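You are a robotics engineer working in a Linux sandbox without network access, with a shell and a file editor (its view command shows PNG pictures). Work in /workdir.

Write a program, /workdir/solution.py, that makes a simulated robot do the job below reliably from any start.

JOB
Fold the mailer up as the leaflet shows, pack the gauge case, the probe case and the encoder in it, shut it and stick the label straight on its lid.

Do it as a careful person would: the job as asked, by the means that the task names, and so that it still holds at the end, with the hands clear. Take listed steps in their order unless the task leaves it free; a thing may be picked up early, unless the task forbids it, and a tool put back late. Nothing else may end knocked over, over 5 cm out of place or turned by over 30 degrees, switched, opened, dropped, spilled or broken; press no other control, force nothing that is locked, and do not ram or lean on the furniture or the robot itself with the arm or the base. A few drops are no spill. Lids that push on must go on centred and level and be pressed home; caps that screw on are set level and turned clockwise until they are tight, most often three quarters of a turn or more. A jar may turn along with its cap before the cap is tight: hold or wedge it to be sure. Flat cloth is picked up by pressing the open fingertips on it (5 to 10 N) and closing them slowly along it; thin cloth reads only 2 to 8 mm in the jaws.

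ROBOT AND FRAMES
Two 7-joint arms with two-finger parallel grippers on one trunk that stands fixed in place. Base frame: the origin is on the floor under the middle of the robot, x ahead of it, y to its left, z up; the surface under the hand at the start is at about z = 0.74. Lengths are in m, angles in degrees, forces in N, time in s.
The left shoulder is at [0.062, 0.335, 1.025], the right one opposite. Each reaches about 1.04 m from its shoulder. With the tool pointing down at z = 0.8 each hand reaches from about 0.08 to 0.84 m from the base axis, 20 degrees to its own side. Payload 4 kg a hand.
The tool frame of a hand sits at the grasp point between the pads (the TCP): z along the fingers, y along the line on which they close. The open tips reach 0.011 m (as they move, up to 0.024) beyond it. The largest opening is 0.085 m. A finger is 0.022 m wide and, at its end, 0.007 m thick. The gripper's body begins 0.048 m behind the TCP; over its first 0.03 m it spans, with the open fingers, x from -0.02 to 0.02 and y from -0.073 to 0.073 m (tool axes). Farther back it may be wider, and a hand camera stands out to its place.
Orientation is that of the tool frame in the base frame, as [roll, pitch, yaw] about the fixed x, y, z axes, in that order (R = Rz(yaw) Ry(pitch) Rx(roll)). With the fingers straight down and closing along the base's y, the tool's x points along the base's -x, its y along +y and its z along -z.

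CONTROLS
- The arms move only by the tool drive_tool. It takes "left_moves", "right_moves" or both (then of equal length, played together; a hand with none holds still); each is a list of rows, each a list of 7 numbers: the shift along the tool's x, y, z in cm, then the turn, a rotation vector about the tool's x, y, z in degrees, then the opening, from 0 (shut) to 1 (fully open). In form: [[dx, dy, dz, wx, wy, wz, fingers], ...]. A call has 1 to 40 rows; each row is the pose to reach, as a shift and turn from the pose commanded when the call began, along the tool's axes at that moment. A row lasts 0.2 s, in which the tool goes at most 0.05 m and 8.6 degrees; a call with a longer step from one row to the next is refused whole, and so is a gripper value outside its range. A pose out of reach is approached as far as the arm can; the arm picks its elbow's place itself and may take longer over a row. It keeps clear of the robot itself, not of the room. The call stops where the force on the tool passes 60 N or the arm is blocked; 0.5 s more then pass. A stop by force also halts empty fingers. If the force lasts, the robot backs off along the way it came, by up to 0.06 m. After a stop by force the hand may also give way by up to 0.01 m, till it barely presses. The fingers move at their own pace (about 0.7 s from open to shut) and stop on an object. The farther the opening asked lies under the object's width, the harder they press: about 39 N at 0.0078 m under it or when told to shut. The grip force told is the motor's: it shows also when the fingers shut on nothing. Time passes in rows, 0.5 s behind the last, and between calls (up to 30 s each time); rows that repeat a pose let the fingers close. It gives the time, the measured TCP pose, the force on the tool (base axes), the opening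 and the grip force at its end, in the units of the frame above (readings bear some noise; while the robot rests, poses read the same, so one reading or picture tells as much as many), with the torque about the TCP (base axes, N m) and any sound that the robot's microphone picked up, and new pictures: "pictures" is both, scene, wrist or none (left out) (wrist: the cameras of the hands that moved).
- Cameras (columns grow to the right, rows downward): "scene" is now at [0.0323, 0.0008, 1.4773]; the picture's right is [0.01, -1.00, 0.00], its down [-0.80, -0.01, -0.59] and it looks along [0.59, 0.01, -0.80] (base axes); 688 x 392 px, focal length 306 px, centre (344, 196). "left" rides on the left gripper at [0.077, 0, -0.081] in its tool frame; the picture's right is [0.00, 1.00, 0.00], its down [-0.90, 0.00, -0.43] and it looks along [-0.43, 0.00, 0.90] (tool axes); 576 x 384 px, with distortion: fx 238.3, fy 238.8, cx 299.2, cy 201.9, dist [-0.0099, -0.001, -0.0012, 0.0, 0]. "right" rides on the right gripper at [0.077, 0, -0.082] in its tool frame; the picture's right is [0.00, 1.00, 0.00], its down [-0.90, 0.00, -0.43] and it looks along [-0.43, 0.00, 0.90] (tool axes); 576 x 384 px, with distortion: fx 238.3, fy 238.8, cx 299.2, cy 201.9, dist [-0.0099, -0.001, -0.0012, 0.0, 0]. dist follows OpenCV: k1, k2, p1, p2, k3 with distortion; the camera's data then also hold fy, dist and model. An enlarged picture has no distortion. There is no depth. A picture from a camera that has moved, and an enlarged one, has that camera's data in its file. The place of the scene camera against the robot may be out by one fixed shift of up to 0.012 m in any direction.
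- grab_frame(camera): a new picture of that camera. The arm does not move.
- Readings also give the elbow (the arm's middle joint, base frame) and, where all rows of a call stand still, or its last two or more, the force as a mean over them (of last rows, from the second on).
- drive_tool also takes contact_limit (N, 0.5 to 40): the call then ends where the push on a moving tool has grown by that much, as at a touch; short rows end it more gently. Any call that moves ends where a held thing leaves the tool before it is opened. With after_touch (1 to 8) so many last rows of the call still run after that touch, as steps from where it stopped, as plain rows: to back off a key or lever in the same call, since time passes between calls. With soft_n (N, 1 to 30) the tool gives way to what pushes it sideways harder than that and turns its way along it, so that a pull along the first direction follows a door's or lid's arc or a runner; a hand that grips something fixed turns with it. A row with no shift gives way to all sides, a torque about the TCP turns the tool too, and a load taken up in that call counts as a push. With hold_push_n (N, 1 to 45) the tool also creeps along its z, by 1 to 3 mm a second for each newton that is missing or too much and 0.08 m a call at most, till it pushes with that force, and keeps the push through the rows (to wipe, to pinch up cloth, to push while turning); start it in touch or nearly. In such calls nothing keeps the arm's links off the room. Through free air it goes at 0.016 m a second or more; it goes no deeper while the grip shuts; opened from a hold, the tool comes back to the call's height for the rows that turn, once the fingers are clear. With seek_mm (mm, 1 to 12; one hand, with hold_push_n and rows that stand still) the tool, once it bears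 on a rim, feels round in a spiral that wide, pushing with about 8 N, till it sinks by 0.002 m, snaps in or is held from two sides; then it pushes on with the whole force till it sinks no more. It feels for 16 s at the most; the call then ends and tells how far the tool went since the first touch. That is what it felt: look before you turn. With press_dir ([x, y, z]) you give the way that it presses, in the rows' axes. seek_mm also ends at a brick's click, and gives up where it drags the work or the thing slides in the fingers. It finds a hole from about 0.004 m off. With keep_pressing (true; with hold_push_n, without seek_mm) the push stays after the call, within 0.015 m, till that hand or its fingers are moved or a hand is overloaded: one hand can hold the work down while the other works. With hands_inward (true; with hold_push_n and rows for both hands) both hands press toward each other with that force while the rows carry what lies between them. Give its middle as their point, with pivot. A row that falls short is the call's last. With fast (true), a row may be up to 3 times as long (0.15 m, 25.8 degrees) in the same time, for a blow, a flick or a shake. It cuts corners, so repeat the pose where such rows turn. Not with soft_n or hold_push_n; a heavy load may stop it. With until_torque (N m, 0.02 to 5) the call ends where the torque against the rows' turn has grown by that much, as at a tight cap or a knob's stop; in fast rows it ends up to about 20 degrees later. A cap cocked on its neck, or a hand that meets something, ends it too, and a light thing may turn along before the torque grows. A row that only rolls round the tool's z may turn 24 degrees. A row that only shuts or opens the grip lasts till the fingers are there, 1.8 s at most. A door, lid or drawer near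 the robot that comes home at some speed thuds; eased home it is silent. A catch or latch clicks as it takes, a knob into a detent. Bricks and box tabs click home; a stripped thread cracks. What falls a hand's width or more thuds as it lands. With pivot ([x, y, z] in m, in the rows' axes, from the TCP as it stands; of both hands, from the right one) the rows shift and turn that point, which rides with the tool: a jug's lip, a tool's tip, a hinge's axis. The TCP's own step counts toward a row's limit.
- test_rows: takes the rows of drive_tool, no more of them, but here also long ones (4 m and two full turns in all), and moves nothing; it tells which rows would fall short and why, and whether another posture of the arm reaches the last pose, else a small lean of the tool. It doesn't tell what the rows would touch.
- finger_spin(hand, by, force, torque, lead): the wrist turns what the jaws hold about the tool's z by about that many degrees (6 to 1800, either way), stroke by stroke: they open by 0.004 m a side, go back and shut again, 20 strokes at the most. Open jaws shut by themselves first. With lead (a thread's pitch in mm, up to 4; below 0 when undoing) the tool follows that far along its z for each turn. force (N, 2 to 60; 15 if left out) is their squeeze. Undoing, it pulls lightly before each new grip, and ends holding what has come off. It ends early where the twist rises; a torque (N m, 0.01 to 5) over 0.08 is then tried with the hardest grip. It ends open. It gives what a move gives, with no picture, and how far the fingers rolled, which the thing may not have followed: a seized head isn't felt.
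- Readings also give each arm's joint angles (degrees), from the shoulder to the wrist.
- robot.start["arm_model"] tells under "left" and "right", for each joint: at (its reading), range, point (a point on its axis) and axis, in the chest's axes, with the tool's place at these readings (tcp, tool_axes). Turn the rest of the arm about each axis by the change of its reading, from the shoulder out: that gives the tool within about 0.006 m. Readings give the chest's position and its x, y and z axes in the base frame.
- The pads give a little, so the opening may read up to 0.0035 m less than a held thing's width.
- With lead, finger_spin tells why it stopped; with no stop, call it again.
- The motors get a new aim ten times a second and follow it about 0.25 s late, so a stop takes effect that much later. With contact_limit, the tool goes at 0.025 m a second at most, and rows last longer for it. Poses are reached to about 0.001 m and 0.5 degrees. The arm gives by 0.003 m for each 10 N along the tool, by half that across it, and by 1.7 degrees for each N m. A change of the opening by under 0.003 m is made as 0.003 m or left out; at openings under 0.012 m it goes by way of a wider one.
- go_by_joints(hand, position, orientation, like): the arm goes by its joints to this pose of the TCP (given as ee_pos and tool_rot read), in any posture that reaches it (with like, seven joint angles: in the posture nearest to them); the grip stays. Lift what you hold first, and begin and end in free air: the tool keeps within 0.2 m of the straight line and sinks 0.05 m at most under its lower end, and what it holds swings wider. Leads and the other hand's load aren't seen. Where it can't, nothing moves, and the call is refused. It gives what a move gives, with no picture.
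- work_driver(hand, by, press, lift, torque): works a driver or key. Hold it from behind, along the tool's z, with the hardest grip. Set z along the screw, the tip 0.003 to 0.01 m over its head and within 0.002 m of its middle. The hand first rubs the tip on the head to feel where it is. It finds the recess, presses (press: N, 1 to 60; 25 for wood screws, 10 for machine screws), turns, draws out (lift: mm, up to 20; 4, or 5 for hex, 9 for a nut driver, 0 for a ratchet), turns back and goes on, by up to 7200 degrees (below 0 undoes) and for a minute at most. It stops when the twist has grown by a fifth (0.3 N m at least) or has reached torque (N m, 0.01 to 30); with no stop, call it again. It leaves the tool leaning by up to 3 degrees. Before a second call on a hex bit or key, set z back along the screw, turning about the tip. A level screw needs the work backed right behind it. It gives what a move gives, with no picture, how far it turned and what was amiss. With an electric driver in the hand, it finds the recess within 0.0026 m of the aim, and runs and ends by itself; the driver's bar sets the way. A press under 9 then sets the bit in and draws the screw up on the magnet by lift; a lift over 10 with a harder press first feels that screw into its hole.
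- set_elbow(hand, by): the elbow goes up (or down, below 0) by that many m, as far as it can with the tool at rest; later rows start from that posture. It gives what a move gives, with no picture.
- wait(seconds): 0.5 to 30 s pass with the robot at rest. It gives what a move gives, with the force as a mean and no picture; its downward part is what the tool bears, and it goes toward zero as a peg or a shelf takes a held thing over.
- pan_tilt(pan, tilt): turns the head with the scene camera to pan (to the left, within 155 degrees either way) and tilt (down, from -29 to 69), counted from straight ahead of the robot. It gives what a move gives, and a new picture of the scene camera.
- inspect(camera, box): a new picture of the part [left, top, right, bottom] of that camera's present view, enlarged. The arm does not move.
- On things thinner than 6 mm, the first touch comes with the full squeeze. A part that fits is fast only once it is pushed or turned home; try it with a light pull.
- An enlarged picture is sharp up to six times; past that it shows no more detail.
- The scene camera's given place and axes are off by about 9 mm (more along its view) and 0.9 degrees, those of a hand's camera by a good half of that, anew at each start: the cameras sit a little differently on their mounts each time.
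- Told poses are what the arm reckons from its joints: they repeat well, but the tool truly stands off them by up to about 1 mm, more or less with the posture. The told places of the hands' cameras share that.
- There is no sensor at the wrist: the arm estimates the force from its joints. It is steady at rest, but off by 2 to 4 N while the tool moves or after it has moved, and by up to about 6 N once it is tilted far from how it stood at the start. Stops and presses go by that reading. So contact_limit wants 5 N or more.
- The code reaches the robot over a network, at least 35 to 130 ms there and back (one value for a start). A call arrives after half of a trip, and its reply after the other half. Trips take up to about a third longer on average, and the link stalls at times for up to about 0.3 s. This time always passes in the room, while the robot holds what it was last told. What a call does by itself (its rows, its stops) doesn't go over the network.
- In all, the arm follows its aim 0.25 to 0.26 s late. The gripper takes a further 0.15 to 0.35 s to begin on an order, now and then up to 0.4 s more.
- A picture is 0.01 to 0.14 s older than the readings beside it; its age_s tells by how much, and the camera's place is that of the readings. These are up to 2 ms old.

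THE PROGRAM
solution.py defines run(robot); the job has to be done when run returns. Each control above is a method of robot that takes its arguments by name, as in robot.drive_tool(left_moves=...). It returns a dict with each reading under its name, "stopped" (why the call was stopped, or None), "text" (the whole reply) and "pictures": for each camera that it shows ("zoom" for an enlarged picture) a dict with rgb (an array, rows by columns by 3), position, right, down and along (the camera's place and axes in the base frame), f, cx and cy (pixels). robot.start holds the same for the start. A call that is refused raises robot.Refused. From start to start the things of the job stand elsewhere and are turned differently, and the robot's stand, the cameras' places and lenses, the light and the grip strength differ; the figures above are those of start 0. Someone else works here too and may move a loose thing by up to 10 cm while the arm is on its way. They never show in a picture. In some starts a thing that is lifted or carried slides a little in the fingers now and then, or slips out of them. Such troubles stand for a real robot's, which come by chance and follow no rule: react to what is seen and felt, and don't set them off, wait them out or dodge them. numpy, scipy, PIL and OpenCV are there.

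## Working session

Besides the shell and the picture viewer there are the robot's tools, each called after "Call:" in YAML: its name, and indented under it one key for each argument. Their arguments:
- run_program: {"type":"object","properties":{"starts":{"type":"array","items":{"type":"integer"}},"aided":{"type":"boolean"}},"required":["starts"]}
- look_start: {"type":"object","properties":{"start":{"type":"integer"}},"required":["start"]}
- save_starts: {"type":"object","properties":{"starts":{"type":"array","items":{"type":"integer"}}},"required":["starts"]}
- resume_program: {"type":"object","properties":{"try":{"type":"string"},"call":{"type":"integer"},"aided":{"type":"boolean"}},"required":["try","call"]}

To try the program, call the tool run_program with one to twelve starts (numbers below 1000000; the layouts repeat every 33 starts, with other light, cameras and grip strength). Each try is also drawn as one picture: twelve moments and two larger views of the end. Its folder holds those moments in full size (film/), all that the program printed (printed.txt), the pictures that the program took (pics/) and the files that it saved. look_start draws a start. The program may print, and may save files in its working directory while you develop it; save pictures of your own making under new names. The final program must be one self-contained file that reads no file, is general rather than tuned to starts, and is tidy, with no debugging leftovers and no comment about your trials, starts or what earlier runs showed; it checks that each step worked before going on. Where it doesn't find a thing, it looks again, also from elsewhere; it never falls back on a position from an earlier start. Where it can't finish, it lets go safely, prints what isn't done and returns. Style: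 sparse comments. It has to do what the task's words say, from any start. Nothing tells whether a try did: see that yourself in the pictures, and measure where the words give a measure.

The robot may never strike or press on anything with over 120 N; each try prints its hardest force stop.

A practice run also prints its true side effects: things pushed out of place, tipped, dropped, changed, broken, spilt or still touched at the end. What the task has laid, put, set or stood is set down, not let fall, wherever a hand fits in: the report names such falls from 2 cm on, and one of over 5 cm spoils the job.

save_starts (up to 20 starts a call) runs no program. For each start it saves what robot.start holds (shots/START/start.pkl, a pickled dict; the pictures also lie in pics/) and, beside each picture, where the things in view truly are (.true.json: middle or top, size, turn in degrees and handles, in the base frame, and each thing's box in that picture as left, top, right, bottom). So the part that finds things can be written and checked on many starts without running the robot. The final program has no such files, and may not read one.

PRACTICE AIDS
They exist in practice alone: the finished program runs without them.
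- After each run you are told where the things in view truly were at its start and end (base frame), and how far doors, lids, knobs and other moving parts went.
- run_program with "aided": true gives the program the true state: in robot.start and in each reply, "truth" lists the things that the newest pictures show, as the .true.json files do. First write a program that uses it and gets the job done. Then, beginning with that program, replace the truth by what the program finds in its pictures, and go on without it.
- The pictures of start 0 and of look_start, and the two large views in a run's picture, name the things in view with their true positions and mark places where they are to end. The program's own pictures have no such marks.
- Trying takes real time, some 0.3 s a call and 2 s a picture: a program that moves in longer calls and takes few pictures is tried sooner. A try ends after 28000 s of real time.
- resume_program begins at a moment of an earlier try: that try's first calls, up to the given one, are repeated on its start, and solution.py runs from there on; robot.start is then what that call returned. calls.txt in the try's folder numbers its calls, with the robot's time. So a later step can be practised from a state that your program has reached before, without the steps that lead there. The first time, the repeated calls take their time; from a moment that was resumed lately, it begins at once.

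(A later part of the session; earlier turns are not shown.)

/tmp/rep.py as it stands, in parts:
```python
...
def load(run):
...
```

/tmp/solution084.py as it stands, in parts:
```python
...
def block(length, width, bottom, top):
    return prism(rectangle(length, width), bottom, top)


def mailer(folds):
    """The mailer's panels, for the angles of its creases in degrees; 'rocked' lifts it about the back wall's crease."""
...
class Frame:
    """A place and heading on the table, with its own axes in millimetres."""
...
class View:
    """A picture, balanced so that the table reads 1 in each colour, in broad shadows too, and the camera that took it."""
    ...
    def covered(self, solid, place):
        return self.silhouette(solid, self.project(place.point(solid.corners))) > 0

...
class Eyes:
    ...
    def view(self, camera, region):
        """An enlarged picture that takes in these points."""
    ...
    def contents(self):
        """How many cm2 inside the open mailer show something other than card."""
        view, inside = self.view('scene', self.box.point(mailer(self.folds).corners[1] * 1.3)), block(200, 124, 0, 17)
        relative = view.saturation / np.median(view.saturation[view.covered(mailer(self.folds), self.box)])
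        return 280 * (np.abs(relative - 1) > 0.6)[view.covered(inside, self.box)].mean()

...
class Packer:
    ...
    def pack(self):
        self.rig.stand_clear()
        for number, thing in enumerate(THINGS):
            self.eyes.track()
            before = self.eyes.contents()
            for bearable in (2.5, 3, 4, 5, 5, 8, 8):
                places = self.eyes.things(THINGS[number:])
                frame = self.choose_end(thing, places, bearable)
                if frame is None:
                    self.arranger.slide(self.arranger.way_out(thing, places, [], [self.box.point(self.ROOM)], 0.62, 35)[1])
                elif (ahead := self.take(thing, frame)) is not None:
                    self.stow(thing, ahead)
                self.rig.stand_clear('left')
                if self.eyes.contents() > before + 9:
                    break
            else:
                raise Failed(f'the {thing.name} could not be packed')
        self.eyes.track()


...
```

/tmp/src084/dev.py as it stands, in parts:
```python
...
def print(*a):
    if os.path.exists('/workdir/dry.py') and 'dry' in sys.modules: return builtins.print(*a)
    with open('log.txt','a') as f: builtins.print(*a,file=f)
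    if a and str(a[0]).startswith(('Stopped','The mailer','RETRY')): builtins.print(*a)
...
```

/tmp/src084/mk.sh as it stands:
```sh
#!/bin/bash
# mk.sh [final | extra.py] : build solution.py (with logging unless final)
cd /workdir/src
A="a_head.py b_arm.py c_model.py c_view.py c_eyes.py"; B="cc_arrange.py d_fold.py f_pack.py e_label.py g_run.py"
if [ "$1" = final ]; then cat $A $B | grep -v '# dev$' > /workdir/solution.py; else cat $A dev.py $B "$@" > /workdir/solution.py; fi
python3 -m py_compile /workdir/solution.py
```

```bash
cd /workdir; cat > /tmp/cont2.py <<'E'
import sys; sys.path.insert(0,'/tmp'); from rep import *
import pickle
OPEN={**SHUT,'lid':1.5,'tuck':73}
for run,b,err,_,sh in pickle.load(open('/tmp/cont.pkl','rb')):
    if run=='075_start28': continue
    B=S.Frame(*b); Z=[f for f in sorted(glob.glob(f'runs/{run}/pics/*_zoom.json')) if json.load(open(f))['position'][2]>1.4]
    J=[json.load(open(f)) for f in Z]; k=len(Z)-6 if '240' not in run else [i for i,f in enumerate(Z) if '378_' in f][0]
    out=[]
    for f,j in list(zip(Z,J))[k-22:k+1]:
        if abs(j['f']/J[k]['f']-1)<.02 and abs(j['cx']-J[k]['cx'])<12 and abs(j['cy']-J[k]['cy'])<12:
            j['rgb']=cv2.imread(f[:-4]+'png')[...,::-1].copy(); v=S.View(j,err)
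            rel=v.saturation/np.median(v.saturation[v.covered(S.mailer(OPEN),B)]); m=v.covered(S.block(200,124,0,17),B)
            out.append(f"{280*(rel<.4)[m].mean():.0f}/{280*(rel>1.6)[m].mean():.0f}({j['rgb'].mean():.0f})")
    print(run,*out)
E
OMP_NUM_THREADS=1 python3 /tmp/cont2.py
```

```text
073_start20 0/0(143) 18/21(115) 18/21(115) 50/19(116) 50/19(116) 70/19(117)
073_start21 0/0(154) 18/17(154) 18/17(154) 51/18(154) 51/18(154) 72/18(154)
073_start22 0/0(144) 18/20(144) 18/20(144) 54/22(145) 54/22(145) 73/22(145)
073_start23 0/0(133) 18/19(107) 18/20(107) 51/18(107) 51/19(107) 51/19(107) 74/19(108)
073_start24 0/0(153) 18/21(152) 18/21(152) 53/22(152) 53/22(152) 74/22(152)
073_start25 0/0(156) 18/14(155) 18/14(155) 56/17(156) 56/17(156) 76/16(155)
075_start26 0/0(146) 0/0(145) 18/22(105) 18/22(105) 18/22(105) 50/22(106) 50/22(106) 51/22(106) 73/22(107)
075_start27 0/0(133) 18/19(133) 18/20(133) 51/20(133) 51/20(133) 71/20(133)
075_start29 0/0(142) 18/23(142) 18/23(142) 18/23(141) 54/24(142) 54/24(142) 77/25(142)
075_start30 0/0(165) 18/17(164) 18/17(163) 53/18(163) 53/18(163) 74/17(163)
075_start31 0/0(164) 18/18(164) 18/19(164) 18/18(164) 52/19(164) 52/19(164) 73/19(165)
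075_start32 0/0(161) 18/16(161) 18/16(161) 18/18(170) 49/18(161) 48/18(162) 70/18(162)
081_start100 0/1(133) 18/32(133) 18/34(133) 51/46(133) 51/46(133) 62/61(133)
081_start101 0/0(174) 18/16(174) 18/16(174) 18/16(174) 50/16(175) 50/17(175) 71/16(174)
081_start102 0/0(150) 18/26(123) 18/26(123) 18/26(122) 54/23(123) 54/23(123) 75/23(123)
081_start103 0/0(138) 18/21(138) 18/21(138) 18/21(138) 18/21(138) 18/21(138) 53/21(138) 53/21(138) 75/21(138)
081_start104 0/4(143) 18/34(143) 18/35(143) 52/44(143) 52/43(143) 52/44(143) 63/53(144)
081_start105 0/1(149) 18/16(118) 18/16(118) 52/16(119) 52/16(119) 73/16(119)
081_start106 0/0(154) 18/20(128) 18/20(128) 51/21(128) 51/21(128) 74/22(128)
081_start107 0/2(140) 0/2(140) 0/2(140) 18/36(140) 18/36(140) 53/47(140) 53/47(140) 67/58(140)
081_start108 0/0(138) 0/0(139) 18/18(139) 18/18(139) 52/19(139) 52/19(139) 75/20(139)
081_start109 0/0(163) 18/17(163) 18/17(163) 18/17(163) 52/17(163) 52/17(163) 73/17(163)
081_start110 0/3(136) 18/43(136) 18/42(136) 54/55(137) 54/54(137) 72/68(137)
082_start210 0/1(127) 0/1(127) 17/21(111) 17/20(111) 50/19(111) 50/19(111) 50/20(111) 71/19(111)
082_start211 0/0(144) 18/20(143) 18/20(143) 53/21(143) 53/20(143) 75/21(143)
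082_start212 0/1(170) 18/18(145) 18/18(145) 51/20(146) 51/20(146) 70/21(145)
082_start213 0/2(135) 18/37(135) 18/37(135) 53/44(136) 53/45(136) 70/52(136)
082_start214 0/0(170) 0/0(170) 18/21(171) 18/21(171) 54/22(171) 54/21(171) 75/22(171)
082_start215 0/0(154) 0/0(153) 18/20(154) 18/20(154) 53/23(154) 53/23(154) 74/23(154)
082_start216 0/0(149) 18/17(150) 18/17(150) 18/17(150) 51/19(150) 51/18(150) 72/19(150)
082_start217 0/0(162) 18/16(162) 18/16(162) 51/17(162) 51/17(162) 72/17(162)
082_start218 0/0(139) 18/17(139) 18/17(139) 18/17(139) 51/19(139) 51/19(139) 51/19(139) 73/19(139)
082_start219 0/1(140) 0/1(139) 18/20(140) 18/20(140) 18/20(140) 51/21(140) 51/21(140) 70/21(140)
082_start220 0/1(132) 18/17(132) 18/18(132) 53/19(132) 53/19(132) 72/19(132)
084_start221 0/0(150) 18/14(150) 18/14(150) 50/16(151) 50/16(151) 68/16(150)
084_start222 0/1(162) 0/1(162) 18/21(162) 18/21(162) 52/22(162) 52/22(162) 73/22(162)
084_start223 0/0(150) 18/20(150) 18/20(150) 55/22(151) 55/22(151) 76/22(150)
084_start224 0/0(158) 18/18(158) 18/18(158) 18/18(158) 53/20(159) 53/19(159) 53/20(158) 74/19(158)
084_start225 0/0(148) 18/19(148) 18/19(148) 53/19(148) 52/19(148) 74/19(148)
084_start226 0/1(159) 18/18(132) 18/18(132) 18/18(132) 51/18(133) 51/18(133) 73/18(132)
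084_start227 0/2(105) 0/2(104) 0/2(104) 18/24(105) 18/24(105) 18/24(105) 18/23(105) 18/24(105) 18/24(105) 53/28(105) 53/29(105) 75/29(105)
084_start228 0/0(151) 18/18(151) 18/18(151) 53/19(151) 53/19(151) 53/19(151) 74/18(151)
084_start229 0/0(153) 18/19(152) 18/20(152) 54/20(153) 55/20(153) 76/20(153)
084_start230 18/67(105) 18/62(104) 48/72(105) 48/72(105) 61/84(106)
084_start231 0/2(151) 0/2(150) 17/33(151) 17/32(151) 49/41(151) 48/41(151) 48/42(152) 65/49(151)
085_start232 0/1(139) 18/14(139) 18/13(139) 52/16(140) 52/16(140) 74/17(140)
085_start233 0/1(136) 18/16(136) 18/16(136) 18/16(136) 51/16(137) 51/17(137) 71/17(136)
085_start234 0/0(167) 18/25(148) 18/26(148) 54/24(148) 54/24(149) 75/24(148)
085_start235 0/0(151) 18/22(151) 18/21(151) 53/22(151) 53/22(151) 76/22(150)
085_start236 0/2(146) 18/34(146) 18/34(146) 52/44(146) 51/44(146) 51/44(146) 67/50(146)
085_start237 0/1(132) 18/22(103) 18/22(103) 51/23(103) 51/22(103) 70/23(103)
085_start238 0/5(137) 18/43(137) 18/44(137) 50/55(137) 50/54(137) 61/77(138)
085_start239 0/0(164) 18/20(164) 18/19(164) 52/20(164) 52/20(164) 53/20(164) 75/20(163)
085_start240 0/1(168) 17/94(121) 17/93(121) 49/69(122)
085_start241 0/2(151) 18/33(151) 18/34(151) 51/43(151) 51/43(151) 68/52(151)
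085_start242 0/0(136) 0/0(135) 18/20(136) 18/20(136) 51/22(137) 51/22(137) 73/22(137)
```

```bash
cd /workdir; cat > /tmp/cont3.py <<'E'
import sys; sys.path.insert(0,'/tmp'); from rep import *
import pickle
OPEN={**SHUT,'lid':1.5,'tuck':73}
T=(.3,.4,.5,.6,.7); D=[]
for run,b,err,_,sh in pickle.load(open('/tmp/cont.pkl','rb')):
    if run=='075_start28': continue
    B=S.Frame(*b); Z=[f for f in sorted(glob.glob(f'runs/{run}/pics/*_zoom.json')) if json.load(open(f))['position'][2]>1.4]
    J=[json.load(open(f)) for f in Z]; k=len(Z)-6 if '240' not in run else [i for i,f in enumerate(Z) if '378_' in f][0]
    out=[]
    for f,j in list(zip(Z,J))[k-22:k+1]:
        if abs(j['f']/J[k]['f']-1)<.02 and abs(j['cx']-J[k]['cx'])<12 and abs(j['cy']-J[k]['cy'])<12:
            j['rgb']=cv2.imread(f[:-4]+'png')[...,::-1].copy(); v=S.View(j,err)
            rel=v.saturation/np.median(v.saturation[v.covered(S.mailer(OPEN),B)]); m=v.covered(S.block(200,124,0,17),B)
            out.append([280*(rel<t)[m].mean() for t in T])
    D+=list(np.diff(out,axis=0))
D=np.array(D); big=D[:,1]>5
print(T,len(D),big.sum()); print('noise',np.abs(D[~big]).max(0).round(1)); print('signal',np.sort(D[big],0)[:6].round(1))
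E
OMP_NUM_THREADS=1 python3 /tmp/cont3.py
```

```text
(0.3, 0.4, 0.5, 0.6, 0.7) 320 166
noise [0.4 0.4 0.4 0.6 1.5]
signal [[ 6.9 11.  15.3 17.5 15.1]
 [ 7.6 11.  15.8 17.5 15.6]
 [ 7.8 11.  16.2 17.7 16.1]
 [ 8.9 13.  17.5 17.8 16.4]
 [ 8.9 14.7 17.6 17.9 16.5]
 [10.9 16.  17.7 17.9 16.8]]
```

```bash
cd /workdir/src; python3 - <<'E'
import sys; sys.path.insert(0,'/tmp'); from sub import sub
sub('c_eyes.py','"""How many cm2 inside the open mailer show something other than card."""','"""How many cm2 inside the open mailer are greyer or bluer than its card."""')
sub('c_eyes.py','return 280 * (np.abs(relative - 1) > 0.6)[view.covered(inside, self.box)].mean()','return 280 * (relative < 0.6)[view.covered(inside, self.box)].mean()')
sub('f_pack.py','before + 9','before + 7')
E
./mk.sh final; cd ..; diff solution.py /tmp/solution084.py; cp solution.py /tmp/solution086.py
```

```text
860c860
<         """How many cm2 inside the open mailer are greyer or bluer than its card."""
---
>         """How many cm2 inside the open mailer show something other than card."""
863c863
<         return 280 * (relative < 0.6)[view.covered(inside, self.box)].mean()
---
>         return 280 * (np.abs(relative - 1) > 0.6)[view.covered(inside, self.box)].mean()
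1539c1539
<                 if self.eyes.contents() > before + 7:
---
>                 if self.eyes.contents() > before + 9:
```

Call:
run_program:
  starts: [240,243,244,245,246,247,248,249,250,251,252,253]

```text
start 240: the program ran to its end; ended at 981 s after 427 calls; force stops 0; side effects: none; picture: runs/086_start240/film.png
truly, at the start (base frame, m): mailer middle [0.535, 0.011, 0.741], turned -88.0 degrees; gauge case middle [0.569, 0.414, 0.748], turned -107.0 degrees; mailer inside top [0.539, 0.012, 0.743], turned -88.0 degrees; probe case middle [0.703, 0.258, 0.748], turned -161.0 degrees; encoder middle [0.857, 0.191, 0.748], turned 159.0 degrees; label middle [0.756, -0.345, 0.815], turned -51.0 degrees; mailer right front ear middle [0.438, -0.128, 0.741], turned to -0.0 degrees (shut 90.0, open 0.0); mailer right outer wall middle [0.541, -0.134, 0.741], turned to -0.0 degrees (shut 90.0, open 0.0); mailer right wall top middle [0.543, -0.175, 0.741], turned to 0.0 degrees (shut 90.0, open 0.0); mailer front wall middle [0.431, 0.007, 0.741], turned to 0.0 degrees (shut 90.0, open 0.0); mailer right inner wall middle [0.545, -0.216, 0.741], turned to 0.0 degrees (shut 90.0, open 0.0); mailer left inner wall middle [0.525, 0.238, 0.741], turned to 0.0 degrees (shut 90.0, open 0.0); mailer left wall top middle [0.527, 0.198, 0.741], turned to 0.0 degrees (shut 90.0, open 0.0); mailer right back ear middle [0.643, -0.119, 0.741], turned to 0.0 degrees (shut 90.0, open 0.0); mailer left front ear middle [0.427, 0.142, 0.741], turned to -0.0 degrees (shut 90.0, open 0.0); mailer left outer wall middle [0.529, 0.157, 0.741], turned to -0.0 degrees (shut 90.0, open 0.0)
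truly, at the end (base frame, m): label middle [0.502, 0.008, 0.816], turned -89.0 degrees; mailer left wall top middle [0.503, 0.136, 0.817], turned to 89.6 degrees (shut 90.0, open 0.0); mailer left inner wall middle [0.503, 0.132, 0.78], turned to 89.8 degrees (shut 90.0, open 0.0); mailer right wall top middle [0.503, -0.075, 0.817], turned to 89.1 degrees (shut 90.0, open 0.0); mailer right outer wall middle [0.503, -0.078, 0.779], turned to 89.6 degrees (shut 90.0, open 0.0); mailer right lid wing middle [0.504, -0.065, 0.786], turned to 93.0 degrees (shut 90.0, open 0.0); mailer right inner wall middle [0.503, -0.071, 0.78], turned to 90.3 degrees (shut 90.0, open 0.0); mailer lid middle [0.504, 0.03, 0.814], turned to 91.3 degrees (shut 90.0, open 0.0)
truly, parts that move: mailer right front ear turns from 90 (shut) to 0 (open) degrees: -0 at the start, -78.4 to 170 on the way, 89.6 at the end; mailer right outer wall turns from 90 (shut) to 0 (open) degrees: -0 at the start, -0.1 to 90.4 on the way, 89.6 at the end; mailer right wall top turns from 90 (shut) to 0 (open) degrees: 0 at the start, -0.7 to 92.1 on the way, 89.1 at the end; mailer front wall turns from 90 (shut) to 0 (open) degrees: 0 at the start, -1 to 161.7 on the way, 89.4 at the end; mailer right inner wall turns from 90 (shut) to 0 (open) degrees: 0 at the start, 0 to 123.2 on the way, 90.3 at the end; mailer left inner wall turns from 90 (shut) to 0 (open) degrees: 0 at the start, -0.1 to 123.5 on the way, 89.8 at the end; mailer left wall top turns from 90 (shut) to 0 (open) degrees: 0 at the start, 0 to 92.6 on the way, 89.6 at the end; mailer right back ear turns from 90 (shut) to 0 (open) degrees: 0 at the start, -78.9 to 164.7 on the way, 89.6 at the end
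The mailer is folded, packed, shut and labelled.

start 243: the program ran to its end; ended at 1042 s after 433 calls; force stops 0; side effects: none; picture: runs/086_start243/film.png
truly, at the start (base frame, m): mailer middle [0.588, -0.044, 0.741], turned -92.0 degrees; gauge case middle [0.887, 0.369, 0.748], turned 142.0 degrees; mailer inside top [0.592, -0.044, 0.743], turned -92.0 degrees; probe case middle [0.629, 0.316, 0.748], turned 30.0 degrees; encoder middle [0.644, 0.416, 0.748], turned -170.0 degrees; label middle [0.734, -0.368, 0.815], turned -124.0 degrees; mailer right front ear middle [0.481, -0.176, 0.741], turned to -0.0 degrees (shut 90.0, open 0.0); mailer left inner wall middle [0.594, 0.184, 0.741], turned to 0.0 degrees (shut 90.0, open 0.0); mailer right outer wall middle [0.583, -0.189, 0.741], turned to 0.0 degrees (shut 90.0, open 0.0); mailer front wall middle [0.484, -0.041, 0.741], turned to 0.0 degrees (shut 90.0, open 0.0); mailer right wall top middle [0.582, -0.23, 0.741], turned to 0.0 degrees (shut 90.0, open 0.0); mailer left wall top middle [0.593, 0.143, 0.741], turned to 0.0 degrees (shut 90.0, open 0.0); mailer right inner wall middle [0.581, -0.271, 0.741], turned to 0.0 degrees (shut 90.0, open 0.0); mailer right back ear middle [0.686, -0.181, 0.741], turned to 0.0 degrees (shut 90.0, open 0.0); mailer back wall middle [0.692, -0.046, 0.741], turned to -0.0 degrees (shut 90.0, open 0.0); mailer left outer wall middle [0.592, 0.102, 0.741], turned to 0.0 degrees (shut 90.0, open 0.0)
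truly, at the end (base frame, m): label middle [0.503, 0.014, 0.816], turned -92.0 degrees; mailer left wall top middle [0.505, 0.139, 0.817], turned to 89.2 degrees (shut 90.0, open 0.0); mailer left outer wall middle [0.505, 0.143, 0.779], turned to 89.6 degrees (shut 90.0, open 0.0); mailer left inner wall middle [0.505, 0.136, 0.78], turned to 90.2 degrees (shut 90.0, open 0.0); mailer right wall top middle [0.5, -0.071, 0.817], turned to 88.8 degrees (shut 90.0, open 0.0); mailer right outer wall middle [0.5, -0.074, 0.779], turned to 89.6 degrees (shut 90.0, open 0.0); mailer right inner wall middle [0.5, -0.067, 0.78], turned to 90.6 degrees (shut 90.0, open 0.0); mailer lid middle [0.503, 0.034, 0.814], turned to 91.1 degrees (shut 90.0, open 0.0)
truly, parts that move: mailer right front ear turns from 90 (shut) to 0 (open) degrees: -0 at the start, -78.6 to 167.8 on the way, 89.6 at the end; mailer left inner wall turns from 90 (shut) to 0 (open) degrees: 0 at the start, -0.1 to 124.9 on the way, 90.2 at the end; mailer right outer wall turns from 90 (shut) to 0 (open) degrees: 0 at the start, 0 to 90.4 on the way, 89.6 at the end; mailer front wall turns from 90 (shut) to 0 (open) degrees: 0 at the start, -1 to 161.7 on the way, 89.4 at the end; mailer right wall top turns from 90 (shut) to 0 (open) degrees: 0 at the start, 0 to 91.9 on the way, 88.8 at the end; mailer left wall top turns from 90 (shut) to 0 (open) degrees: 0 at the start, 0 to 91.9 on the way, 89.2 at the end; mailer right inner wall turns from 90 (shut) to 0 (open) degrees: 0 at the start, 0 to 124.5 on the way, 90.6 at the end; mailer right back ear turns from 90 (shut) to 0 (open) degrees: 0 at the start, -78.9 to 165.1 on the way, 89.6 at the end
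The mailer is folded, packed, shut and labelled.

start 244: the program ran to its end; ended at 1018 s after 431 calls; force stops 0; side effects: none; picture: runs/086_start244/film.png
truly, at the start (base frame, m): mailer middle [0.475, -0.005, 0.741], turned -64.0 degrees; gauge case middle [0.446, 0.477, 0.748], turned 77.0 degrees; mailer inside top [0.479, -0.004, 0.743], turned -64.0 degrees; probe case middle [0.63, 0.446, 0.748], turned 21.0 degrees; encoder middle [0.692, 0.287, 0.748], turned 3.0 degrees; label middle [0.585, -0.401, 0.815], turned -53.0 degrees; mailer right front ear middle [0.443, -0.172, 0.741], turned to -0.0 degrees (shut 90.0, open 0.0); mailer front wall middle [0.382, -0.051, 0.741], turned to 0.0 degrees (shut 90.0, open 0.0); mailer right outer wall middle [0.54, -0.136, 0.741], turned to -0.0 degrees (shut 90.0, open 0.0); mailer right wall top middle [0.558, -0.173, 0.741], turned to 0.0 degrees (shut 90.0, open 0.0); mailer left inner wall middle [0.374, 0.198, 0.741], turned to 0.0 degrees (shut 90.0, open 0.0); mailer left lid wing middle [0.605, 0.199, 0.741], turned to 0.0 degrees (shut 90.0, open 0.0); mailer right inner wall middle [0.576, -0.209, 0.741], turned to 0.0 degrees (shut 90.0, open 0.0); mailer left back ear middle [0.507, 0.161, 0.741], turned to 0.0 degrees (shut 90.0, open 0.0); mailer right back ear middle [0.627, -0.081, 0.741], turned to 0.0 degrees (shut 90.0, open 0.0); mailer left wall top middle [0.392, 0.162, 0.741], turned to 0.0 degrees (shut 90.0, open 0.0)
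truly, at the end (base frame, m): label middle [0.457, 0.014, 0.816], turned -89.0 degrees; mailer left wall top middle [0.457, 0.142, 0.817], turned to 89.8 degrees (shut 90.0, open 0.0); label feeder middle [0.612, -0.381, 0.777], turned -53.0 degrees; mailer left inner wall middle [0.457, 0.138, 0.78], turned to 89.7 degrees (shut 90.0, open 0.0); mailer right wall top middle [0.462, -0.068, 0.817], turned to 89.7 degrees (shut 90.0, open 0.0); mailer right outer wall middle [0.462, -0.072, 0.779], turned to 89.6 degrees (shut 90.0, open 0.0); mailer lid middle [0.46, 0.037, 0.814], turned to 91.2 degrees (shut 90.0, open 0.0); mailer right inner wall middle [0.462, -0.065, 0.78], turned to 89.8 degrees (shut 90.0, open 0.0)
truly, parts that move: mailer right front ear turns from 90 (shut) to 0 (open) degrees: -0 at the start, -78.8 to 170.3 on the way, 89.6 at the end; mailer front wall turns from 90 (shut) to 0 (open) degrees: 0 at the start, -0.4 to 161.8 on the way, 89.4 at the end; mailer right outer wall turns from 90 (shut) to 0 (open) degrees: -0 at the start, -0 to 90.8 on the way, 89.6 at the end; mailer right wall top turns from 90 (shut) to 0 (open) degrees: 0 at the start, 0 to 92.3 on the way, 89.7 at the end; mailer left inner wall turns from 90 (shut) to 0 (open) degrees: 0 at the start, -0.1 to 123.5 on the way, 89.7 at the end; mailer left lid wing turns from 90 (shut) to 0 (open) degrees: 0 at the start, -0.7 to 172 on the way, 91.9 at the end; mailer right inner wall turns from 90 (shut) to 0 (open) degrees: 0 at the start, 0 to 120.7 on the way, 89.8 at the end; mailer left back ear turns from 90 (shut) to 0 (open) degrees: 0 at the start, -78.9 to 170 on the way, 89.6 at the end
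The mailer is folded, packed, shut and labelled.

start 245: the program ran to its end; ended at 1012 s after 450 calls; force stops 0; side effects: none; picture: runs/086_start245/film.png
truly, at the start (base frame, m): mailer middle [0.543, -0.089, 0.741], turned -104.0 degrees; gauge case middle [0.598, 0.266, 0.748], turned 98.0 degrees; mailer inside top [0.547, -0.09, 0.743], turned -104.0 degrees; probe case middle [0.492, 0.224, 0.748], turned 57.0 degrees; encoder middle [0.547, 0.369, 0.748], turned 132.0 degrees; label middle [0.632, -0.484, 0.815], turned -116.0 degrees; mailer right outer wall middle [0.509, -0.23, 0.741], turned to -0.0 degrees (shut 90.0, open 0.0); mailer right wall top middle [0.499, -0.27, 0.741], turned to 0.0 degrees (shut 90.0, open 0.0); mailer left inner wall middle [0.597, 0.132, 0.741], turned to 0.0 degrees (shut 90.0, open 0.0); mailer right front ear middle [0.411, -0.195, 0.741], turned to -0.0 degrees (shut 90.0, open 0.0); mailer right back ear middle [0.611, -0.244, 0.741], turned to 0.0 degrees (shut 90.0, open 0.0); mailer front wall middle [0.442, -0.064, 0.741], turned to 0.0 degrees (shut 90.0, open 0.0); mailer left front ear middle [0.476, 0.067, 0.741], turned to -0.0 degrees (shut 90.0, open 0.0); mailer right inner wall middle [0.489, -0.309, 0.741], turned to 0.0 degrees (shut 90.0, open 0.0); mailer back wall middle [0.644, -0.113, 0.741], turned to -0.0 degrees (shut 90.0, open 0.0); mailer left wall top middle [0.588, 0.093, 0.741], turned to 0.0 degrees (shut 90.0, open 0.0)
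truly, at the end (base frame, m): label middle [0.501, 0.012, 0.816], turned -90.0 degrees; mailer left wall top middle [0.502, 0.14, 0.817], turned to 89.1 degrees (shut 90.0, open 0.0); mailer left inner wall middle [0.502, 0.137, 0.78], turned to 90.4 degrees (shut 90.0, open 0.0); mailer right wall top middle [0.5, -0.07, 0.817], turned to 88.9 degrees (shut 90.0, open 0.0); label feeder middle [0.662, -0.498, 0.777], turned -116.0 degrees; mailer right outer wall middle [0.5, -0.073, 0.779], turned to 89.6 degrees (shut 90.0, open 0.0); mailer lid middle [0.501, 0.035, 0.814], turned to 91.1 degrees (shut 90.0, open 0.0); mailer right inner wall middle [0.5, -0.066, 0.78], turned to 90.5 degrees (shut 90.0, open 0.0)
truly, parts that move: mailer right outer wall turns from 90 (shut) to 0 (open) degrees: -0 at the start, -0 to 90.3 on the way, 89.6 at the end; mailer right wall top turns from 90 (shut) to 0 (open) degrees: 0 at the start, 0 to 91.9 on the way, 88.9 at the end; mailer left inner wall turns from 90 (shut) to 0 (open) degrees: 0 at the start, 0 to 123.5 on the way, 90.4 at the end; mailer right front ear turns from 90 (shut) to 0 (open) degrees: -0 at the start, -78.6 to 167.9 on the way, 89.6 at the end; mailer right back ear turns from 90 (shut) to 0 (open) degrees: 0 at the start, -78.8 to 165.1 on the way, 89.6 at the end; mailer front wall turns from 90 (shut) to 0 (open) degrees: 0 at the start, -0.8 to 161.7 on the way, 89.4 at the end; mailer left front ear turns from 90 (shut) to 0 (open) degrees: -0 at the start, -78.6 to 164.9 on the way, 89.6 at the end; mailer right inner wall turns from 90 (shut) to 0 (open) degrees: 0 at the start, 0 to 121.9 on the way, 90.5 at the end
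The mailer is folded, packed, shut and labelled.

start 246: the program ran to its end; ended at 1010 s after 437 calls; force stops 0; side effects: none; picture: runs/086_start246/film.png
truly, at the start (base frame, m): mailer middle [0.515, -0.148, 0.741], turned -85.0 degrees; gauge case middle [0.48, 0.309, 0.748], turned 88.0 degrees; mailer inside top [0.519, -0.148, 0.743], turned -85.0 degrees; probe case middle [0.661, 0.145, 0.748], turned -4.0 degrees; encoder middle [0.819, 0.207, 0.748], turned -171.0 degrees; label middle [0.714, -0.453, 0.815], turned -96.0 degrees; mailer right outer wall middle [0.529, -0.294, 0.741], turned to -0.0 degrees (shut 90.0, open 0.0); mailer right front ear middle [0.425, -0.292, 0.741], turned to -0.0 degrees (shut 90.0, open 0.0); mailer front wall middle [0.412, -0.158, 0.741], turned to 0.0 degrees (shut 90.0, open 0.0); mailer right wall top middle [0.532, -0.334, 0.741], turned to 0.0 degrees (shut 90.0, open 0.0); mailer right back ear middle [0.63, -0.273, 0.741], turned to 0.0 degrees (shut 90.0, open 0.0); mailer back wall middle [0.619, -0.139, 0.741], turned to -0.0 degrees (shut 90.0, open 0.0); mailer right inner wall middle [0.536, -0.374, 0.741], turned to 0.0 degrees (shut 90.0, open 0.0); mailer left outer wall middle [0.502, -0.003, 0.741], turned to -0.0 degrees (shut 90.0, open 0.0); mailer left front ear middle [0.4, -0.023, 0.741], turned to -0.0 degrees (shut 90.0, open 0.0); mailer right lid wing middle [0.733, -0.254, 0.741], turned to 0.0 degrees (shut 90.0, open 0.0)
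truly, at the end (base frame, m): label middle [0.431, 0.003, 0.816], turned -91.0 degrees; mailer left wall top middle [0.439, 0.133, 0.817], turned to 89.8 degrees (shut 90.0, open 0.0); mailer left outer wall middle [0.439, 0.136, 0.779], turned to 89.6 degrees (shut 90.0, open 0.0); mailer left inner wall middle [0.439, 0.129, 0.78], turned to 89.7 degrees (shut 90.0, open 0.0); mailer right wall top middle [0.433, -0.078, 0.817], turned to 89.7 degrees (shut 90.0, open 0.0); mailer right outer wall middle [0.433, -0.081, 0.779], turned to 89.6 degrees (shut 90.0, open 0.0); mailer right lid wing middle [0.434, -0.069, 0.786], turned to 90.8 degrees (shut 90.0, open 0.0); mailer right inner wall middle [0.433, -0.074, 0.78], turned to 89.7 degrees (shut 90.0, open 0.0); mailer lid middle [0.436, 0.028, 0.814], turned to 91.0 degrees (shut 90.0, open 0.0)
truly, parts that move: mailer right outer wall turns from 90 (shut) to 0 (open) degrees: -0 at the start, -0 to 90.3 on the way, 89.6 at the end; mailer right front ear turns from 90 (shut) to 0 (open) degrees: -0 at the start, -77.9 to 168.3 on the way, 89.6 at the end; mailer front wall turns from 90 (shut) to 0 (open) degrees: 0 at the start, -0.2 to 161.5 on the way, 89.3 at the end; mailer right wall top turns from 90 (shut) to 0 (open) degrees: 0 at the start, 0 to 92.4 on the way, 89.7 at the end; mailer right back ear turns from 90 (shut) to 0 (open) degrees: 0 at the start, -78.9 to 166.3 on the way, 89.6 at the end; mailer back wall turns from 90 (shut) to 0 (open) degrees: -0 at the start, -0 to 162.1 on the way, 91 at the end; mailer right inner wall turns from 90 (shut) to 0 (open) degrees: 0 at the start, -0.1 to 122.4 on the way, 89.7 at the end; mailer left outer wall turns from 90 (shut) to 0 (open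) degrees: -0 at the start, -0.1 to 90.4 on the way, 89.6 at the end
The mailer is folded, packed, shut and labelled.

start 247: the program ran to its end; ended at 996 s after 440 calls; force stops 0; side effects: none; picture: runs/086_start247/film.png
truly, at the start (base frame, m): mailer middle [0.508, -0.052, 0.741], turned -117.0 degrees; gauge case middle [0.612, 0.352, 0.748], turned 144.0 degrees; mailer inside top [0.511, -0.054, 0.743], turned -117.0 degrees; probe case middle [0.749, 0.152, 0.748], turned 126.0 degrees; encoder middle [0.493, 0.232, 0.748], turned 138.0 degrees; label middle [0.579, -0.357, 0.815], turned -126.0 degrees; mailer right back ear middle [0.539, -0.219, 0.741], turned to 0.0 degrees (shut 90.0, open 0.0); mailer right outer wall middle [0.442, -0.183, 0.741], turned to -0.0 degrees (shut 90.0, open 0.0); mailer right wall top middle [0.424, -0.219, 0.741], turned to 0.0 degrees (shut 90.0, open 0.0); mailer right inner wall middle [0.406, -0.255, 0.741], turned to 0.0 degrees (shut 90.0, open 0.0); label feeder middle [0.605, -0.376, 0.777], turned -126.0 degrees; mailer left front ear middle [0.476, 0.115, 0.741], turned to -0.0 degrees (shut 90.0, open 0.0); mailer right lid wing middle [0.637, -0.257, 0.741], turned to 0.0 degrees (shut 90.0, open 0.0); mailer left inner wall middle [0.609, 0.151, 0.741], turned to 0.0 degrees (shut 90.0, open 0.0); mailer back wall middle [0.601, -0.099, 0.741], turned to -0.0 degrees (shut 90.0, open 0.0); mailer left wall top middle [0.591, 0.115, 0.741], turned to 0.0 degrees (shut 90.0, open 0.0)
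truly, at the end (base frame, m): label middle [0.434, 0.028, 0.816], turned -92.0 degrees; mailer left wall top middle [0.442, 0.153, 0.817], turned to 89.9 degrees (shut 90.0, open 0.0); label feeder middle [0.605, -0.376, 0.777], turned -126.0 degrees; mailer left outer wall middle [0.442, 0.156, 0.779], turned to 89.6 degrees (shut 90.0, open 0.0); mailer left inner wall middle [0.442, 0.149, 0.78], turned to 89.5 degrees (shut 90.0, open 0.0); mailer right wall top middle [0.435, -0.058, 0.817], turned to 88.8 degrees (shut 90.0, open 0.0); mailer lid middle [0.439, 0.047, 0.814], turned to 91.0 degrees (shut 90.0, open 0.0); mailer right outer wall middle [0.435, -0.061, 0.779], turned to 89.6 degrees (shut 90.0, open 0.0); mailer right inner wall middle [0.435, -0.054, 0.78], turned to 90.6 degrees (shut 90.0, open 0.0); mailer front wall middle [0.372, 0.049, 0.779], turned to 89.3 degrees (shut 90.0, open 0.0)
truly, parts that move: mailer right back ear turns from 90 (shut) to 0 (open) degrees: 0 at the start, -78.8 to 165.3 on the way, 89.6 at the end; mailer right outer wall turns from 90 (shut) to 0 (open) degrees: -0 at the start, -0 to 90.3 on the way, 89.6 at the end; mailer right wall top turns from 90 (shut) to 0 (open) degrees: 0 at the start, 0 to 91.7 on the way, 88.8 at the end; mailer right inner wall turns from 90 (shut) to 0 (open) degrees: 0 at the start, -0.1 to 122.4 on the way, 90.6 at the end; mailer left front ear turns from 90 (shut) to 0 (open) degrees: -0 at the start, -78 to 172 on the way, 89.6 at the end; mailer right lid wing turns from 90 (shut) to 0 (open) degrees: 0 at the start, -0.4 to 172 on the way, 92.8 at the end; mailer left inner wall turns from 90 (shut) to 0 (open) degrees: 0 at the start, -0.1 to 123.8 on the way, 89.5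 at the end; mailer back wall turns from 90 (shut) to 0 (open) degrees: -0 at the start, -0 to 162 on the way, 91 at the end
The mailer is folded, packed, shut and labelled.

start 248: the program ran to its end; ended at 1140 s after 490 calls; force stops 1, the hardest at 60 N; side effects: none; picture: runs/086_start248/film.png
truly, at the start (base frame, m): mailer middle [0.566, -0.121, 0.741], turned 30.0 degrees; gauge case middle [0.705, 0.353, 0.748], turned -38.0 degrees; mailer inside top [0.564, -0.117, 0.743], turned 30.0 degrees; probe case middle [0.532, 0.289, 0.748], turned -167.0 degrees; encoder middle [0.753, 0.115, 0.748], turned -154.0 degrees; label middle [0.511, -0.48, 0.815], turned -125.0 degrees; mailer tuck flap middle [0.412, 0.143, 0.741], turned to -0.0 degrees (shut 90.0, open 0.0); mailer right lid wing middle [0.57, 0.121, 0.741], turned to 0.0 degrees (shut 90.0, open 0.0); mailer left outer wall middle [0.44, -0.194, 0.741], turned to 0.0 degrees (shut 90.0, open 0.0); mailer left back ear middle [0.397, -0.1, 0.741], turned to 0.0 degrees (shut 90.0, open 0.0); mailer left wall top middle [0.404, -0.215, 0.741], turned to 0.0 degrees (shut 90.0, open 0.0); mailer left inner wall middle [0.369, -0.235, 0.741], turned to 0.0 degrees (shut 90.0, open 0.0); mailer lid middle [0.462, 0.057, 0.741], turned to 0.0 degrees (shut 90.0, open 0.0); mailer left front ear middle [0.501, -0.278, 0.741], turned to -0.0 degrees (shut 90.0, open 0.0); mailer back wall middle [0.513, -0.031, 0.741], turned to -0.0 degrees (shut 90.0, open 0.0); mailer left lid wing middle [0.353, -0.005, 0.741], turned to 0.0 degrees (shut 90.0, open 0.0)
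truly, at the end (base frame, m): label middle [0.452, 0.012, 0.816], turned -90.0 degrees; mailer left wall top middle [0.454, 0.139, 0.817], turned to 88.4 degrees (shut 90.0, open 0.0); label feeder middle [0.538, -0.499, 0.777], turned -125.0 degrees; mailer left inner wall middle [0.454, 0.135, 0.78], turned to 91.0 degrees (shut 90.0, open 0.0); mailer right wall top middle [0.457, -0.071, 0.817], turned to 89.6 degrees (shut 90.0, open 0.0); mailer right outer wall middle [0.457, -0.074, 0.779], turned to 89.6 degrees (shut 90.0, open 0.0); mailer right inner wall middle [0.457, -0.067, 0.78], turned to 89.9 degrees (shut 90.0, open 0.0); mailer lid middle [0.456, 0.034, 0.814], turned to 91.0 degrees (shut 90.0, open 0.0)
truly, parts that move: mailer tuck flap turns from 90 (shut) to 0 (open) degrees: -0 at the start, -0 to 141.5 on the way, 88.6 at the end; mailer right lid wing turns from 90 (shut) to 0 (open) degrees: 0 at the start, -0.4 to 172 on the way, 92.1 at the end; mailer left outer wall turns from 90 (shut) to 0 (open) degrees: 0 at the start, 0 to 90.4 on the way, 89.6 at the end; mailer left back ear turns from 90 (shut) to 0 (open) degrees: 0 at the start, -78.7 to 170.5 on the way, 89.6 at the end; mailer left wall top turns from 90 (shut) to 0 (open) degrees: 0 at the start, 0 to 91.3 on the way, 88.4 at the end; mailer left inner wall turns from 90 (shut) to 0 (open) degrees: 0 at the start, -0.1 to 123.7 on the way, 91 at the end; mailer lid turns from 90 (shut) to 0 (open) degrees: 0 at the start, -64.5 to 91.1 on the way, 91 at the end; mailer left front ear turns from 90 (shut) to 0 (open) degrees: -0 at the start, -77.7 to 169.5 on the way, 89.6 at the end
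The mailer is folded, packed, shut and labelled.

start 249: the program ran to its end; ended at 1002 s after 432 calls; force stops 0; side effects: none; picture: runs/086_start249/film.png
truly, at the start (base frame, m): mailer middle [0.609, -0.11, 0.741], turned -86.0 degrees; gauge case middle [0.696, 0.348, 0.748], turned 99.0 degrees; mailer inside top [0.613, -0.11, 0.743], turned -86.0 degrees; probe case middle [0.756, 0.447, 0.748], turned -8.0 degrees; encoder middle [0.745, 0.176, 0.748], turned 91.0 degrees; label middle [0.735, -0.347, 0.815], turned -114.0 degrees; mailer left inner wall middle [0.593, 0.117, 0.741], turned to 0.0 degrees (shut 90.0, open 0.0); mailer left wall top middle [0.596, 0.076, 0.741], turned to 0.0 degrees (shut 90.0, open 0.0); mailer left front ear middle [0.497, 0.018, 0.741], turned to -0.0 degrees (shut 90.0, open 0.0); mailer left outer wall middle [0.599, 0.036, 0.741], turned to 0.0 degrees (shut 90.0, open 0.0); mailer front wall middle [0.506, -0.117, 0.741], turned to 0.0 degrees (shut 90.0, open 0.0); mailer right front ear middle [0.516, -0.252, 0.741], turned to -0.0 degrees (shut 90.0, open 0.0); mailer left back ear middle [0.702, 0.032, 0.741], turned to 0.0 degrees (shut 90.0, open 0.0); mailer right outer wall middle [0.619, -0.256, 0.741], turned to 0.0 degrees (shut 90.0, open 0.0); mailer right wall top middle [0.622, -0.296, 0.741], turned to 0.0 degrees (shut 90.0, open 0.0); mailer right inner wall middle [0.625, -0.336, 0.741], turned to 0.0 degrees (shut 90.0, open 0.0)
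truly, at the end (base frame, m): label middle [0.493, 0.021, 0.816], turned -91.0 degrees; mailer left wall top middle [0.495, 0.147, 0.817], turned to 88.7 degrees (shut 90.0, open 0.0); mailer left outer wall middle [0.495, 0.15, 0.779], turned to 89.6 degrees (shut 90.0, open 0.0); mailer left inner wall middle [0.495, 0.143, 0.78], turned to 90.8 degrees (shut 90.0, open 0.0); mailer right wall top middle [0.493, -0.064, 0.817], turned to 89.8 degrees (shut 90.0, open 0.0); mailer lid middle [0.494, 0.042, 0.814], turned to 91.2 degrees (shut 90.0, open 0.0); mailer right outer wall middle [0.493, -0.067, 0.779], turned to 89.6 degrees (shut 90.0, open 0.0); mailer right inner wall middle [0.493, -0.06, 0.78], turned to 89.7 degrees (shut 90.0, open 0.0)
truly, parts that move: mailer left inner wall turns from 90 (shut) to 0 (open) degrees: 0 at the start, -0.1 to 126.5 on the way, 90.8 at the end; mailer left wall top turns from 90 (shut) to 0 (open) degrees: 0 at the start, 0 to 90.7 on the way, 88.7 at the end; mailer left front ear turns from 90 (shut) to 0 (open) degrees: -0 at the start, -78.2 to 168.1 on the way, 89.6 at the end; mailer left outer wall turns from 90 (shut) to 0 (open) degrees: 0 at the start, 0 to 90.4 on the way, 89.6 at the end; mailer front wall turns from 90 (shut) to 0 (open) degrees: 0 at the start, -1 to 161.6 on the way, 89.4 at the end; mailer right front ear turns from 90 (shut) to 0 (open) degrees: -0 at the start, -78.2 to 169.1 on the way, 89.6 at the end; mailer left back ear turns from 90 (shut) to 0 (open) degrees: 0 at the start, -78.6 to 172 on the way, 89.6 at the end; mailer right outer wall turns from 90 (shut) to 0 (open) degrees: 0 at the start, 0 to 91 on the way, 89.6 at the end
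The mailer is folded, packed, shut and labelled.

start 250: the program ran to its end; ended at 1005 s after 439 calls; force stops 0; side effects: none; picture: runs/086_start250/film.png
truly, at the start (base frame, m): mailer middle [0.561, -0.041, 0.741], turned -95.0 degrees; gauge case middle [0.529, 0.462, 0.748], turned -55.0 degrees; mailer inside top [0.565, -0.042, 0.743], turned -95.0 degrees; probe case middle [0.619, 0.394, 0.748], turned 92.0 degrees; encoder middle [0.716, 0.245, 0.748], turned -175.0 degrees; label middle [0.511, -0.383, 0.815], turned -84.0 degrees; mailer left inner wall middle [0.58, 0.185, 0.741], turned to 0.0 degrees (shut 90.0, open 0.0); mailer left wall top middle [0.577, 0.145, 0.741], turned to 0.0 degrees (shut 90.0, open 0.0); mailer left outer wall middle [0.573, 0.104, 0.741], turned to -0.0 degrees (shut 90.0, open 0.0); mailer right front ear middle [0.448, -0.167, 0.741], turned to -0.0 degrees (shut 90.0, open 0.0); mailer left front ear middle [0.47, 0.102, 0.741], turned to -0.0 degrees (shut 90.0, open 0.0); mailer right outer wall middle [0.549, -0.187, 0.741], turned to -0.0 degrees (shut 90.0, open 0.0); mailer front wall middle [0.458, -0.032, 0.741], turned to 0.0 degrees (shut 90.0, open 0.0); mailer right wall top middle [0.546, -0.227, 0.741], turned to 0.0 degrees (shut 90.0, open 0.0); mailer right inner wall middle [0.542, -0.267, 0.741], turned to 0.0 degrees (shut 90.0, open 0.0); mailer left back ear middle [0.675, 0.085, 0.741], turned to 0.0 degrees (shut 90.0, open 0.0)
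truly, at the end (base frame, m): label middle [0.487, 0.031, 0.816], turned -91.0 degrees; label feeder middle [0.543, -0.379, 0.777], turned -83.0 degrees; mailer left wall top middle [0.492, 0.157, 0.817], turned to 89.2 degrees (shut 90.0, open 0.0); mailer left inner wall middle [0.492, 0.153, 0.78], turned to 90.3 degrees (shut 90.0, open 0.0); mailer right wall top middle [0.489, -0.053, 0.817], turned to 88.5 degrees (shut 90.0, open 0.0); mailer lid middle [0.491, 0.052, 0.814], turned to 91.1 degrees (shut 90.0, open 0.0); mailer front wall middle [0.424, 0.053, 0.779], turned to 89.4 degrees (shut 90.0, open 0.0); mailer tuck flap middle [0.427, 0.053, 0.778], turned to 88.5 degrees (shut 90.0, open 0.0); mailer right outer wall middle [0.489, -0.057, 0.779], turned to 89.6 degrees (shut 90.0, open 0.0)
truly, parts that move: mailer left inner wall turns from 90 (shut) to 0 (open) degrees: 0 at the start, -0.1 to 123.6 on the way, 90.3 at the end; mailer left wall top turns from 90 (shut) to 0 (open) degrees: 0 at the start, 0 to 92.2 on the way, 89.2 at the end; mailer left outer wall turns from 90 (shut) to 0 (open) degrees: -0 at the start, -0 to 90.3 on the way, 89.6 at the end; mailer right front ear turns from 90 (shut) to 0 (open) degrees: -0 at the start, -78.4 to 171.2 on the way, 89.6 at the end; mailer left front ear turns from 90 (shut) to 0 (open) degrees: -0 at the start, -78.4 to 172 on the way, 89.6 at the end; mailer right outer wall turns from 90 (shut) to 0 (open) degrees: -0 at the start, -0 to 90.3 on the way, 89.6 at the end; mailer front wall turns from 90 (shut) to 0 (open) degrees: 0 at the start, -0.2 to 161.7 on the way, 89.4 at the end; mailer right wall top turns from 90 (shut) to 0 (open) degrees: 0 at the start, 0 to 91.7 on the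 way, 88.5 at the end
The mailer is folded, packed, shut and labelled.

start 251: the program ran to its end; ended at 1086 s after 497 calls; force stops 0; side effects: none; picture: runs/086_start251/film.png
truly, at the start (base frame, m): mailer middle [0.534, -0.07, 0.741], turned -130.0 degrees; gauge case middle [0.575, 0.327, 0.748], turned -154.0 degrees; mailer inside top [0.537, -0.073, 0.743], turned -130.0 degrees; probe case middle [0.712, 0.347, 0.748], turned 51.0 degrees; encoder middle [0.82, 0.269, 0.748], turned -32.0 degrees; label middle [0.645, -0.489, 0.815], turned -109.0 degrees; mailer right back ear middle [0.525, -0.24, 0.741], turned to 0.0 degrees (shut 90.0, open 0.0); mailer right outer wall middle [0.44, -0.182, 0.741], turned to -0.0 degrees (shut 90.0, open 0.0); mailer right wall top middle [0.414, -0.213, 0.741], turned to 0.0 degrees (shut 90.0, open 0.0); mailer right inner wall middle [0.388, -0.244, 0.741], turned to 0.0 degrees (shut 90.0, open 0.0); mailer back wall middle [0.614, -0.137, 0.741], turned to -0.0 degrees (shut 90.0, open 0.0); mailer right lid wing middle [0.612, -0.299, 0.741], turned to 0.0 degrees (shut 90.0, open 0.0); mailer right front ear middle [0.368, -0.107, 0.741], turned to -0.0 degrees (shut 90.0, open 0.0); mailer left front ear middle [0.542, 0.099, 0.741], turned to -0.0 degrees (shut 90.0, open 0.0); mailer lid middle [0.692, -0.203, 0.741], turned to -0.0 degrees (shut 90.0, open 0.0); mailer front wall middle [0.454, -0.003, 0.741], turned to 0.0 degrees (shut 90.0, open 0.0)
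truly, at the end (base frame, m): label middle [0.488, 0.014, 0.816], turned -92.0 degrees; mailer left wall top middle [0.492, 0.141, 0.817], turned to 88.5 degrees (shut 90.0, open 0.0); mailer left outer wall middle [0.492, 0.145, 0.779], turned to 89.6 degrees (shut 90.0, open 0.0); mailer left inner wall middle [0.492, 0.137, 0.78], turned to 90.9 degrees (shut 90.0, open 0.0); mailer right wall top middle [0.489, -0.069, 0.816], turned to 91.4 degrees (shut 90.0, open 0.0); mailer right outer wall middle [0.489, -0.072, 0.779], turned to 89.6 degrees (shut 90.0, open 0.0); label feeder middle [0.676, -0.5, 0.777], turned -109.0 degrees; mailer lid middle [0.491, 0.036, 0.814], turned to 91.1 degrees (shut 90.0, open 0.0); mailer right inner wall middle [0.49, -0.065, 0.779], turned to 88.1 degrees (shut 90.0, open 0.0)
truly, parts that move: mailer right back ear turns from 90 (shut) to 0 (open) degrees: 0 at the start, -78.9 to 165.8 on the way, 89.6 at the end; mailer right outer wall turns from 90 (shut) to 0 (open) degrees: -0 at the start, -0 to 90.3 on the way, 89.6 at the end; mailer right wall top turns from 90 (shut) to 0 (open) degrees: 0 at the start, 0 to 94.4 on the way, 91.4 at the end; mailer right inner wall turns from 90 (shut) to 0 (open) degrees: 0 at the start, -0.1 to 122.4 on the way, 88.1 at the end; mailer back wall turns from 90 (shut) to 0 (open) degrees: -0 at the start, -0 to 162.1 on the way, 91 at the end; mailer right lid wing turns from 90 (shut) to 0 (open) degrees: 0 at the start, -0.6 to 172 on the way, 92.8 at the end; mailer right front ear turns from 90 (shut) to 0 (open) degrees: -0 at the start, -77 to 168.8 on the way, 89.6 at the end; mailer left front ear turns from 90 (shut) to 0 (open) degrees: -0 at the start, -77 to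 172 on the way, 89.6 at the end
The mailer is folded, packed, shut and labelled.

start 252: the program ran to its end; ended at 970 s after 437 calls; force stops 0; side effects: none; picture: runs/086_start252/film.png
truly, at the start (base frame, m): mailer middle [0.508, 0.038, 0.741], turned -99.0 degrees; gauge case middle [0.576, 0.374, 0.748], turned -89.0 degrees; mailer inside top [0.512, 0.037, 0.743], turned -99.0 degrees; probe case middle [0.576, 0.494, 0.748], turned 136.0 degrees; encoder middle [0.722, 0.242, 0.748], turned 41.0 degrees; label middle [0.718, -0.34, 0.815], turned -74.0 degrees; mailer right outer wall middle [0.486, -0.106, 0.741], turned to -0.0 degrees (shut 90.0, open 0.0); mailer right front ear middle [0.386, -0.08, 0.741], turned to -0.0 degrees (shut 90.0, open 0.0); mailer right wall top middle [0.48, -0.147, 0.741], turned to 0.0 degrees (shut 90.0, open 0.0); mailer left inner wall middle [0.543, 0.263, 0.741], turned to 0.0 degrees (shut 90.0, open 0.0); mailer left wall top middle [0.537, 0.223, 0.741], turned to 0.0 degrees (shut 90.0, open 0.0); mailer left front ear middle [0.427, 0.187, 0.741], turned to -0.0 degrees (shut 90.0, open 0.0); mailer front wall middle [0.406, 0.054, 0.741], turned to 0.0 degrees (shut 90.0, open 0.0); mailer left outer wall middle [0.53, 0.182, 0.741], turned to -0.0 degrees (shut 90.0, open 0.0); mailer right inner wall middle [0.474, -0.187, 0.741], turned to 0.0 degrees (shut 90.0, open 0.0); mailer right back ear middle [0.59, -0.111, 0.741], turned to 0.0 degrees (shut 90.0, open 0.0)
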